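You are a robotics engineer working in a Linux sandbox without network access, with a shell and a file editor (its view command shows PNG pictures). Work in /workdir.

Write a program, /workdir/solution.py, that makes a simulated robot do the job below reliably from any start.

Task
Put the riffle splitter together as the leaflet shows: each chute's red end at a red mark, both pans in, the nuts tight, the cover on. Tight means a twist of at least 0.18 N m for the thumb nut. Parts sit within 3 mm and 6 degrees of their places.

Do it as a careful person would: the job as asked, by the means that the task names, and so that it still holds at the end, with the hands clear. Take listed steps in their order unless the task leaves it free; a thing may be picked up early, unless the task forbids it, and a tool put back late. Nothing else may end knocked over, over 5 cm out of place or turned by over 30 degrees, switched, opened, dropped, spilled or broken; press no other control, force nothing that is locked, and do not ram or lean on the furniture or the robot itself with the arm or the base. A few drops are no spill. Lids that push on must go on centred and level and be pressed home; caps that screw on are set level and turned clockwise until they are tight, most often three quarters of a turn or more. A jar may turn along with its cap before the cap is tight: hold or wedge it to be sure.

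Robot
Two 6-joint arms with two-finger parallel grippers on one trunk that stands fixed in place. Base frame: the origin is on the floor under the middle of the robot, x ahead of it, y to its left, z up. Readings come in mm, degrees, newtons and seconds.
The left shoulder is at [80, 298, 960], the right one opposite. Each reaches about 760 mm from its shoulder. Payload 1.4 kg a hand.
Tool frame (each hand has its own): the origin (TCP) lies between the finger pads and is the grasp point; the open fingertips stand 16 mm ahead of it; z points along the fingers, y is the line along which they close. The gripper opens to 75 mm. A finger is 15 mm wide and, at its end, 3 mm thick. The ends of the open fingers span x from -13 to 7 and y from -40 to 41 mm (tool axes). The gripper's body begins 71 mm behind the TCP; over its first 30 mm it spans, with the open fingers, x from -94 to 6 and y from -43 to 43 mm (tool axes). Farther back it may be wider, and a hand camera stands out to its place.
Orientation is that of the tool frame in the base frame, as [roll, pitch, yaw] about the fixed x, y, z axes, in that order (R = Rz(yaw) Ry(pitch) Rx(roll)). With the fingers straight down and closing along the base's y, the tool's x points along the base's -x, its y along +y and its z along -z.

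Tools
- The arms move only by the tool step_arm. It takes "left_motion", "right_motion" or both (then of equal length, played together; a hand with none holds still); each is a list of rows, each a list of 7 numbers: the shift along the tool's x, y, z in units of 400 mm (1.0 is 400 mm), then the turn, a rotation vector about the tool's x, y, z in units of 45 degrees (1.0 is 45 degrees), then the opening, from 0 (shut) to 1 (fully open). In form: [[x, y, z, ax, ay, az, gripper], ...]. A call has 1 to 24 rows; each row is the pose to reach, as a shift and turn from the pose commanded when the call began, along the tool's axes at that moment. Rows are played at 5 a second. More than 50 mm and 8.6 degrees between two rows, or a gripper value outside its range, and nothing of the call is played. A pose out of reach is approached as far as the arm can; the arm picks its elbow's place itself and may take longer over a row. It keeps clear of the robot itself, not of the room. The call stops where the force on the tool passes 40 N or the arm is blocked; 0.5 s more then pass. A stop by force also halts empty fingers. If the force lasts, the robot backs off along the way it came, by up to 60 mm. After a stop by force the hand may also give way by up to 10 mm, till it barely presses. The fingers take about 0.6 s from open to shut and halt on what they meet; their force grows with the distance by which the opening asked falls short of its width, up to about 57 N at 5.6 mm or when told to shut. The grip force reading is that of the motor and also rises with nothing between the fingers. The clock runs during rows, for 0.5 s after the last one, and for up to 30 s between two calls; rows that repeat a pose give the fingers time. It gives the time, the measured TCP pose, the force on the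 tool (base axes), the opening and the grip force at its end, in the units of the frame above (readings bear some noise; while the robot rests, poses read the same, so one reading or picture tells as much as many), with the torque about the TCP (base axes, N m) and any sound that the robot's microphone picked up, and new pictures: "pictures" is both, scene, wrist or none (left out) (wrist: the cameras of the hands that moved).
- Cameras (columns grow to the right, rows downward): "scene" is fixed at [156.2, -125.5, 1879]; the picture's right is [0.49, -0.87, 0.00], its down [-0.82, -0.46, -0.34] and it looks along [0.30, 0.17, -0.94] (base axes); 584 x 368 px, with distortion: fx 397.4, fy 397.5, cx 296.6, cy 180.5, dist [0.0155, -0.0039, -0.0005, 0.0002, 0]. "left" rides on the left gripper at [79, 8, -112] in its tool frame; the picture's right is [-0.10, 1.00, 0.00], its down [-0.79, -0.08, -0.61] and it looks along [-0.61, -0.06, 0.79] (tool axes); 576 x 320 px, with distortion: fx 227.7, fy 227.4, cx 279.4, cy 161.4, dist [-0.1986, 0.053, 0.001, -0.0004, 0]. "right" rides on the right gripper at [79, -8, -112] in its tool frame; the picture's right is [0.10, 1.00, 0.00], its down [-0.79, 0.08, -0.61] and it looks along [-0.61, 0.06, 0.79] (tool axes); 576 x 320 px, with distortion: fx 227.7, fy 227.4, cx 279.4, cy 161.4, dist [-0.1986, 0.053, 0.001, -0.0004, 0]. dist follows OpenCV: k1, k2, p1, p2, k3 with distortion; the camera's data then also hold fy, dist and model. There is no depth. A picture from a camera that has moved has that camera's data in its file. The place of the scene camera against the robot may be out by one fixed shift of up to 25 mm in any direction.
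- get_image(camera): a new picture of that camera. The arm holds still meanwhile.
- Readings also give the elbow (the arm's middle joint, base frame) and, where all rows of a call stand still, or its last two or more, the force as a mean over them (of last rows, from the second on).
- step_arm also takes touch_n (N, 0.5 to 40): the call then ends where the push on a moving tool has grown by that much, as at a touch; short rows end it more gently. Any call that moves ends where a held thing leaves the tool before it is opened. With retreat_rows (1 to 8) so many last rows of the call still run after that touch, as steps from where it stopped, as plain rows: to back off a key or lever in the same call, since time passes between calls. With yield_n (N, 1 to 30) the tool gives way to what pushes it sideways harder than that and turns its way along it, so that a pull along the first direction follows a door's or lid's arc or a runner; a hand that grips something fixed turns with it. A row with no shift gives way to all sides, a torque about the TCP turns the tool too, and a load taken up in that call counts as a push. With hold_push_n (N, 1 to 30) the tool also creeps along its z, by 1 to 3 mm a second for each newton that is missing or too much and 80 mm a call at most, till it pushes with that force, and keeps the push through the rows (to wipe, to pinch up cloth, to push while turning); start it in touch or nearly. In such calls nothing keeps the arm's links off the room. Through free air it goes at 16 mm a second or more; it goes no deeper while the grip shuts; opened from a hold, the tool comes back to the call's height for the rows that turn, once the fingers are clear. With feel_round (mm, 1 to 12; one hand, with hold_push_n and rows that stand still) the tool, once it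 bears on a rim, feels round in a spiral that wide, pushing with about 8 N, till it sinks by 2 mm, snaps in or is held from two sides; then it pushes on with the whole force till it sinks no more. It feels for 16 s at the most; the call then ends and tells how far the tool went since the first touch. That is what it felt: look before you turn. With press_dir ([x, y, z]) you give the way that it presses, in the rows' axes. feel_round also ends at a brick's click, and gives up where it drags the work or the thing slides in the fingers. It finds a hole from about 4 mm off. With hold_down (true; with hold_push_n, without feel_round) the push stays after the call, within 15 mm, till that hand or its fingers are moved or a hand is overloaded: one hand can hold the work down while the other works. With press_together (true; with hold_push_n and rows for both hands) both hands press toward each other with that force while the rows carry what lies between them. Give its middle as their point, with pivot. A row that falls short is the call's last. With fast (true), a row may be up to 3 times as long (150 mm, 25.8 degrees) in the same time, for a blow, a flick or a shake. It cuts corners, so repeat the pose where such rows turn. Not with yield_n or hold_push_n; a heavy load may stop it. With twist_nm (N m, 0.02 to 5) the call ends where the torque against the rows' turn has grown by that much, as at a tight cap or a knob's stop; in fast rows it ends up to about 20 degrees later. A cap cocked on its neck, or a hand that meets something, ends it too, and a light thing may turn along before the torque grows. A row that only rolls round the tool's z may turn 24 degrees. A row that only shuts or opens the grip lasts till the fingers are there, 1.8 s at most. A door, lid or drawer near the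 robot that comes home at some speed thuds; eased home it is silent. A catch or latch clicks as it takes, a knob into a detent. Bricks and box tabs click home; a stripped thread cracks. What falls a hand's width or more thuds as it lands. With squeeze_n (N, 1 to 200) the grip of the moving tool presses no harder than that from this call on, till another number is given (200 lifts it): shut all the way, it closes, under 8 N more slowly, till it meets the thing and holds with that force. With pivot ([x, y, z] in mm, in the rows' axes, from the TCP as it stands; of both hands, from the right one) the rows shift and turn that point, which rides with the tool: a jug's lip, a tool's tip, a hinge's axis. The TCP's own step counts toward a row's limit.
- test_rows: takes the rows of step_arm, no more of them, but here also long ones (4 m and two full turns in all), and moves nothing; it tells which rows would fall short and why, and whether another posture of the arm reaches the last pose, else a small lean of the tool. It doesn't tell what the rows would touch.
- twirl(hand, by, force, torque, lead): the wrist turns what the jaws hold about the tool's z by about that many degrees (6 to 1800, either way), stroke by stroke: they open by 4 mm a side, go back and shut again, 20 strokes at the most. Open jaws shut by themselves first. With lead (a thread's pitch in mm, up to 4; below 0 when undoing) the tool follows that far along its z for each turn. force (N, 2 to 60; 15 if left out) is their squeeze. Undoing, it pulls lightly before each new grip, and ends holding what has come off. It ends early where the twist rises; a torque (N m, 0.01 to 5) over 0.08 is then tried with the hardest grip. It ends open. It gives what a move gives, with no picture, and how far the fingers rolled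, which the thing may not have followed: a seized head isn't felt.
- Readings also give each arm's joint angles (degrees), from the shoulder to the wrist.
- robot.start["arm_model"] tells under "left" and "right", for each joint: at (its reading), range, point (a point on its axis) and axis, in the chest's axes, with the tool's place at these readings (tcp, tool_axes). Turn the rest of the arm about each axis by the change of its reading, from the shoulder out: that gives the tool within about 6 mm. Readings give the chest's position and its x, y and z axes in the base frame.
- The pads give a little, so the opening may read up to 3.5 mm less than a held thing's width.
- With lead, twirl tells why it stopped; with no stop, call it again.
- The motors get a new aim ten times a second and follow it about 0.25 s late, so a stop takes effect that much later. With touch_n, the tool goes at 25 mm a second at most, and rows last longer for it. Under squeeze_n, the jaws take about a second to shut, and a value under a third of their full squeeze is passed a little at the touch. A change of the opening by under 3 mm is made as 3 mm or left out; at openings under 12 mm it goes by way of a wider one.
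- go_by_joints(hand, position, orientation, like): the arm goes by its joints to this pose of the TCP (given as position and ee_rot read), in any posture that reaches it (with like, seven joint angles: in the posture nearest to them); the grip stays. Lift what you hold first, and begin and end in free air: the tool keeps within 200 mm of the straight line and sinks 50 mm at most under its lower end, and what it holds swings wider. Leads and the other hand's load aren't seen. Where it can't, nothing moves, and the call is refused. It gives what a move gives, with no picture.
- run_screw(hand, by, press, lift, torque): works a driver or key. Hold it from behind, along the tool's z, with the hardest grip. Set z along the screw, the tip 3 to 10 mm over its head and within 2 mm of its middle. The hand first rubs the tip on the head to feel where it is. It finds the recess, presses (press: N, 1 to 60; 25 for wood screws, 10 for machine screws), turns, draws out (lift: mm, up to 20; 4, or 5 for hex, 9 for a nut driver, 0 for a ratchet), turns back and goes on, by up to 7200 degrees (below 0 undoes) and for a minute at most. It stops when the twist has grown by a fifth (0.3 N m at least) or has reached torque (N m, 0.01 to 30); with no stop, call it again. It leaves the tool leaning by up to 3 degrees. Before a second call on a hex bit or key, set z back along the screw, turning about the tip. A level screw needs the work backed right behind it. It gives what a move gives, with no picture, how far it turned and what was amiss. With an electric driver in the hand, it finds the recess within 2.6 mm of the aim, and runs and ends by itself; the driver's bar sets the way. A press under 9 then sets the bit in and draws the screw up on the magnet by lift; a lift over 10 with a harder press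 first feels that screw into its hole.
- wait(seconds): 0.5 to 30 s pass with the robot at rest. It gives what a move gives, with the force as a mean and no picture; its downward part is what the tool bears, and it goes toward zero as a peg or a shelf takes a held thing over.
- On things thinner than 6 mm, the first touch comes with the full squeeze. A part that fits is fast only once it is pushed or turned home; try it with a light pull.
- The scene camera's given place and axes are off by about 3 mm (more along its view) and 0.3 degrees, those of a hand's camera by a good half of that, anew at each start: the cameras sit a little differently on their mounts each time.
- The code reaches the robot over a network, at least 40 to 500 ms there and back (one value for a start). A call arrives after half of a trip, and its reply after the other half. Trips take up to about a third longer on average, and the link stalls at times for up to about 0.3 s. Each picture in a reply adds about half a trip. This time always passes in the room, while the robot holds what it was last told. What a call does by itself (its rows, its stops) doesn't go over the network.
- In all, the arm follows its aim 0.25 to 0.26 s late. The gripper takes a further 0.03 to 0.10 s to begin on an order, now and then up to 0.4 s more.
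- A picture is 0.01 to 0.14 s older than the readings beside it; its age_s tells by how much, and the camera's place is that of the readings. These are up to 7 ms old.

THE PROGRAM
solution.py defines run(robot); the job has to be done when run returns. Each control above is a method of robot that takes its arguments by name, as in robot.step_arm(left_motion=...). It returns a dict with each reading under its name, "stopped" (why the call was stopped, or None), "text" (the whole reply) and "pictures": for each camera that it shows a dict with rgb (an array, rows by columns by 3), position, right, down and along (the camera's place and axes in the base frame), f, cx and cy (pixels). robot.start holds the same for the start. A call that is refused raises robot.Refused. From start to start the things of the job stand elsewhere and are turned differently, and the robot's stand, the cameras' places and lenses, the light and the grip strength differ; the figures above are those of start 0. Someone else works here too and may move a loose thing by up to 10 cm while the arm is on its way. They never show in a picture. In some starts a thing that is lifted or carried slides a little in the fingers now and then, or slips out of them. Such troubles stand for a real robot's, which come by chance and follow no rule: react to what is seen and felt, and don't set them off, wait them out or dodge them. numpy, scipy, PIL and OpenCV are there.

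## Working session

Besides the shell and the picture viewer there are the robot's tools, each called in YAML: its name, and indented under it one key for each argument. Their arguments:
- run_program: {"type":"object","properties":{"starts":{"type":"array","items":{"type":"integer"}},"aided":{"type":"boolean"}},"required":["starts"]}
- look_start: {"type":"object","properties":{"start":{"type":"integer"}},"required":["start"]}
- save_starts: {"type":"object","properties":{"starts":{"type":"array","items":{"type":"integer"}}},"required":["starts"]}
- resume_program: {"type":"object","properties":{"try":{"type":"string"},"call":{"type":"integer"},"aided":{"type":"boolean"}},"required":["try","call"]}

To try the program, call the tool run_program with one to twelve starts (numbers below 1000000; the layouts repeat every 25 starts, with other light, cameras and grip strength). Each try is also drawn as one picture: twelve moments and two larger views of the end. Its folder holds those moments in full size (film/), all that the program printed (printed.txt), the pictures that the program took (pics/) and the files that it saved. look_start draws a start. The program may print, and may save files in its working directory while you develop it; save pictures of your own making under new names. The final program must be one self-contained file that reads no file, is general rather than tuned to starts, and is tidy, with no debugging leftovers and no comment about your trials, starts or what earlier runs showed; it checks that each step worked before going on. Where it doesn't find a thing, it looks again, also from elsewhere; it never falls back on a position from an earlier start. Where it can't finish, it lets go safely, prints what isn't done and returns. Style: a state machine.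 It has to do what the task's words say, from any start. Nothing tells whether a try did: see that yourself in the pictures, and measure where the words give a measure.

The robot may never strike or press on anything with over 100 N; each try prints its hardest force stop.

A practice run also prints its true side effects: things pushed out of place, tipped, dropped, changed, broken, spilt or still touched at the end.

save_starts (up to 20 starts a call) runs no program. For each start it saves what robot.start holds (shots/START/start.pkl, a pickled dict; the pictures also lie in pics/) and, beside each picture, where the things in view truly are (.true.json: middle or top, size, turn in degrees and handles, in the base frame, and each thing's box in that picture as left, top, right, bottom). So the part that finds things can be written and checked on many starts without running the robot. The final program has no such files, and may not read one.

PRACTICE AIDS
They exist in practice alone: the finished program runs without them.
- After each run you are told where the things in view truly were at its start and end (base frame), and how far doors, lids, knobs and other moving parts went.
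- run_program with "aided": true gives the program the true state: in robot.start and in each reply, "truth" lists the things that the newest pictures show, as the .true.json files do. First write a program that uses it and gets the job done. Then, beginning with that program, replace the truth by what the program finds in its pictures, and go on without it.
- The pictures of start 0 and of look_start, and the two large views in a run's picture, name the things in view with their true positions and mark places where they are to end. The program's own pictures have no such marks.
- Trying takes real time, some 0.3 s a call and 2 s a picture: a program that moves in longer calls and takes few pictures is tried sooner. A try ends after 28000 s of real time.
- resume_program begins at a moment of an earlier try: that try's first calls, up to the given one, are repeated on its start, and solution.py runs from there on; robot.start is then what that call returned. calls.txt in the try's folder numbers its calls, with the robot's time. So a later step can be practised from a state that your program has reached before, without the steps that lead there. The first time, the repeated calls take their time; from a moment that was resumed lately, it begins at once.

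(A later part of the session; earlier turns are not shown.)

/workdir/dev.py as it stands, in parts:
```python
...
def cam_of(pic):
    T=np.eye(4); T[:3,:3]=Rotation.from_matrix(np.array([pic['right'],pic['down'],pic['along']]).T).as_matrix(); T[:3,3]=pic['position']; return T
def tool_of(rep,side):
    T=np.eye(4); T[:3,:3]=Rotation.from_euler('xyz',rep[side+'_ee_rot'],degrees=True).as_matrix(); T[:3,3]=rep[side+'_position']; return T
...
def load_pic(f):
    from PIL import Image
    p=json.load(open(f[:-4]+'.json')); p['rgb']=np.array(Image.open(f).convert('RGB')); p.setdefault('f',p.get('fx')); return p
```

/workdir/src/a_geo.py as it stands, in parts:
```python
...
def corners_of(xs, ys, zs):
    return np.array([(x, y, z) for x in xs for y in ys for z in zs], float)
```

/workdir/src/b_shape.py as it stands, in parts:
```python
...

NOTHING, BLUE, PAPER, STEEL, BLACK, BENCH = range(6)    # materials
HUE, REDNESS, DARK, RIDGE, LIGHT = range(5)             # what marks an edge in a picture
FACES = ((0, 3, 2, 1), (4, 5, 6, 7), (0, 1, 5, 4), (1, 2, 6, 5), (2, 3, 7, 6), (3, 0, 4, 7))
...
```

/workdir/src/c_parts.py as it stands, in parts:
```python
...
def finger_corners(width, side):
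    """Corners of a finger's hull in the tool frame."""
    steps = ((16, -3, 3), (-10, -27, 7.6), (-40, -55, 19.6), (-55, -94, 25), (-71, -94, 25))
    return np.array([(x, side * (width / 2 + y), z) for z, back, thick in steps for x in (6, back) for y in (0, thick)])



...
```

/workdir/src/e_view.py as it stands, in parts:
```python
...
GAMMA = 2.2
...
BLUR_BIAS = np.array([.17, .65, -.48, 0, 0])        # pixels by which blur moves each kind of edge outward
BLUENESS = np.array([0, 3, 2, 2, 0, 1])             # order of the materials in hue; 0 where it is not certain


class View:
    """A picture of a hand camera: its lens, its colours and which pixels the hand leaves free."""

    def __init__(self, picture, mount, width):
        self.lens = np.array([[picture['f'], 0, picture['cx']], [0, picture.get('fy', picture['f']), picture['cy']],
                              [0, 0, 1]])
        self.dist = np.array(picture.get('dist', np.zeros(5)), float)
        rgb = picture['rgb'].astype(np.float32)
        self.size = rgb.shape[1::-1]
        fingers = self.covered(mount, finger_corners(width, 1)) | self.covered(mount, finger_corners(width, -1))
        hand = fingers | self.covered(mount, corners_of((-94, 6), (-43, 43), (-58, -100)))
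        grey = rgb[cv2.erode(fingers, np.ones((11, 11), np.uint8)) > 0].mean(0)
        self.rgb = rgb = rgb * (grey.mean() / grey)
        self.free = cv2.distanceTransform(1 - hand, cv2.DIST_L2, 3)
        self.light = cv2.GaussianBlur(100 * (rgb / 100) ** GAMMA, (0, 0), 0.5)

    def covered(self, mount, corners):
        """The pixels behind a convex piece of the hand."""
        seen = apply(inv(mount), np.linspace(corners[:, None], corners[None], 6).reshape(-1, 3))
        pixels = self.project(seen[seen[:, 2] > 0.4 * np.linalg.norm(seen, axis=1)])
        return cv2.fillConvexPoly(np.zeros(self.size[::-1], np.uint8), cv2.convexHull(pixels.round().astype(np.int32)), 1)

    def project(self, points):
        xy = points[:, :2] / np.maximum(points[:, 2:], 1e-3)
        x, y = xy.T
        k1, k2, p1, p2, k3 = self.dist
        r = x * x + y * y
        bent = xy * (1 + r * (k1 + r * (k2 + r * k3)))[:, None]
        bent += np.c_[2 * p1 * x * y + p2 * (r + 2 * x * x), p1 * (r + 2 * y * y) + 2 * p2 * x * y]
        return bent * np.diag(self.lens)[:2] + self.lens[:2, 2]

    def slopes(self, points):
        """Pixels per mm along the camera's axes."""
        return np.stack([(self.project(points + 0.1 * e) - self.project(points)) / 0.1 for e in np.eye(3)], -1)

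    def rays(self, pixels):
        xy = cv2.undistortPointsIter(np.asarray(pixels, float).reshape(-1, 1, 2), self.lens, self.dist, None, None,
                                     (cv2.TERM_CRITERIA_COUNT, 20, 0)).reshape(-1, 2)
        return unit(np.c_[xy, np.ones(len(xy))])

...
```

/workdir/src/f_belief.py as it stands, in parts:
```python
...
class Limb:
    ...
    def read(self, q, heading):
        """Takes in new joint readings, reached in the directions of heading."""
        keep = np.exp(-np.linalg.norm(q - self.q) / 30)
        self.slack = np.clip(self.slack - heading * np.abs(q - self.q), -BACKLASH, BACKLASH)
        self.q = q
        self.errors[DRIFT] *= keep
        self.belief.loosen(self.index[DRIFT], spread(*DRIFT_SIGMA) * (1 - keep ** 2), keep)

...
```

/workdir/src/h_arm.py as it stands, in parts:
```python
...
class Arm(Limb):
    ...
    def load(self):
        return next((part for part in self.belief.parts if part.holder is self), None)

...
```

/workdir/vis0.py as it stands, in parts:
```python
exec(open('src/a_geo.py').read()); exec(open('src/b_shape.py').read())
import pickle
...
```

```bash
cd /workdir; python3 - <<'E'
p='src/e_view.py'; s=open(p).read()
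a=s.index('class View:'); b=s.index('    def covered(')
s=s[:a]+'''class View:
    """A picture with its lens and colours; for a hand camera also which pixels the hand leaves free."""

    def __init__(self, picture, mount=None, width=0.0):
        self.lens = np.array([[picture['f'], 0, picture['cx']], [0, picture.get('fy', picture['f']), picture['cy']],
                              [0, 0, 1]])
        self.dist = np.array(picture.get('dist', np.zeros(5)), float)
        rgb = picture['rgb'].astype(np.float32)
        self.size = rgb.shape[1::-1]
        if mount is None:
            hand = np.zeros(rgb.shape[:2], np.uint8)
            grey = np.median(rgb[rgb.min(2) > np.percentile(rgb.min(2), 75)], axis=0)
        else:
            fingers = self.covered(mount, finger_corners(width, 1)) | self.covered(mount, finger_corners(width, -1))
            hand = fingers | self.covered(mount, corners_of((-94, 6), (-43, 43), (-58, -100)))
            grey = rgb[cv2.erode(fingers, np.ones((11, 11), np.uint8)) > 0].mean(0)
        self.rgb = rgb = rgb * (grey.mean() / grey)
        self.free = cv2.distanceTransform(1 - hand, cv2.DIST_L2, 3)
        self.light = cv2.GaussianBlur(100 * (rgb / 100) ** GAMMA, (0, 0), 0.5)
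        self.materials = self.classify()

    def classify(self):
        """The material that each pixel looks like; paper and walls pass for steel."""
        r, g, b = cv2.split(cv2.GaussianBlur(self.rgb, (0, 0), 0.7))
        total = r + g + b + 15
        warm, red = (r - b) / total, (r - np.maximum(g, b)) / total
        brown = (warm > 0.1) & (red > 0.04) & (self.free > 3)
        bench_warm, bench_total = (np.median(a[brown]) if brown.any() else 0.0 for a in (warm, total))
        tests = [self.free < 2.5, red > 0.2, warm < -0.13, (warm > 0.62 * bench_warm) & (red > 0.02), total < 0.52 * bench_total]
        return np.select(tests, [NOTHING, RED, BLUE, BENCH, BLACK], STEEL).astype(np.uint8)

'''+s[b:]
s=s.replace("BLUENESS = np.array([0, 3, 2, 2, 0, 1]) ","BLUENESS = np.array([0, 3, 2, 2, 0, 1, 0])")
open(p,'w').write(s)
p='src/b_shape.py'; s=open(p).read()
s=s.replace("NOTHING, BLUE, PAPER, STEEL, BLACK, BENCH = range(6)    # materials\nHUE, REDNESS, DARK, RIDGE, LIGHT = range(5)             #","NOTHING, BLUE, PAPER, STEEL, BLACK, BENCH, RED = range(7)       # materials\nHUE, REDNESS, DARK, RIDGE = range(4)                            #")
open(p,'w').write(s)
E
cat >> dev.py <<'E'
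PAL=np.array([(0,0,0),(40,80,255),(255,255,255),(190,190,190),(0,255,0),(130,80,30),(255,0,0)],np.uint8)
def mount_of(st,side):
    r0=pickle.load(open(f'/workdir/shots/{st%25}/start.pkl','rb')); return inv(tool_of(r0,side))@cam_of(r0['pictures'][side])
E
cat > t18.py <<'E'
exec(open('dev.py').read())
o=[]
for r,side,i in (('013_start0','right',1),('013_start1','left',1),('013_start3','right',1),('013_start12','left',3),('013_start2','left',1),('013_start13','left',1),('013_start20','left',3),('012_start16','left',1),('011_start22','left',1)):
    f=sorted(glob.glob(f'runs/{r}/pics/*{side}.png'))[i]; v=View(load_pic(f),mount_of(0,side),0)
    o.append((PAL[v.materials]*.5+v.rgb.clip(0,255)*.6).clip(0,255)[::-1,::-1])
for st in (3,9,17):
    v=View(pickle.load(open(f'shots/{st}/start.pkl','rb'))['pictures']['scene']); o.append((PAL[v.materials]*.5+v.rgb.clip(0,255)*.6).clip(0,255)[:320,:576])
cv2.imwrite('tmp/a.png',np.vstack([np.hstack(o[i:i+3]) for i in range(0,12,3)])[...,::-1])
E
python3 t18.py
```

```text
Traceback (most recent call last):
  File "/workdir/t18.py", line 4, in <module>
    f=sorted(glob.glob(f'runs/{r}/pics/*{side}.png'))[i]; v=View(load_pic(f),mount_of(0,side),0)
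      ~~~~~~~~~~~~~~~~~~~~~~~~~~~~~~~~~~~~~~~~~~~~~~~^^^
IndexError: list index out of range
```

View /workdir/tmp/a.png

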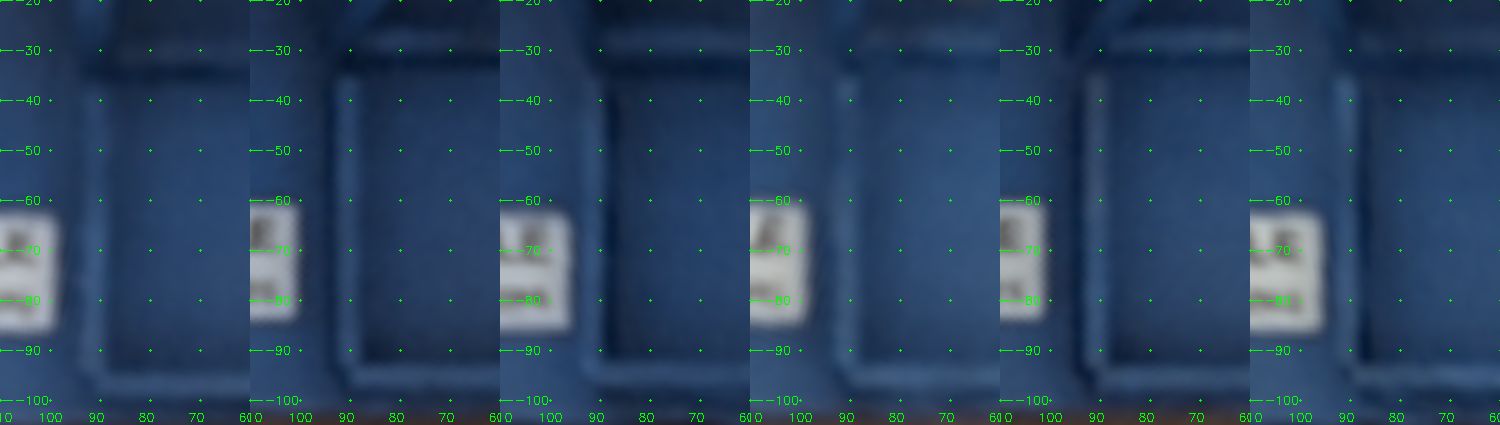

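```bash
cd /workdir; sed -i "s/('011_start22','left',1)/('011_start0','left',3)/" t18.py; python3 t18.py && echo ok
```

```text
ok[ WARN:0@0.694] global loadsave.cpp:1063 imwrite_ Unsupported depth image for selected encoder is fallbacked to CV_8U.
```

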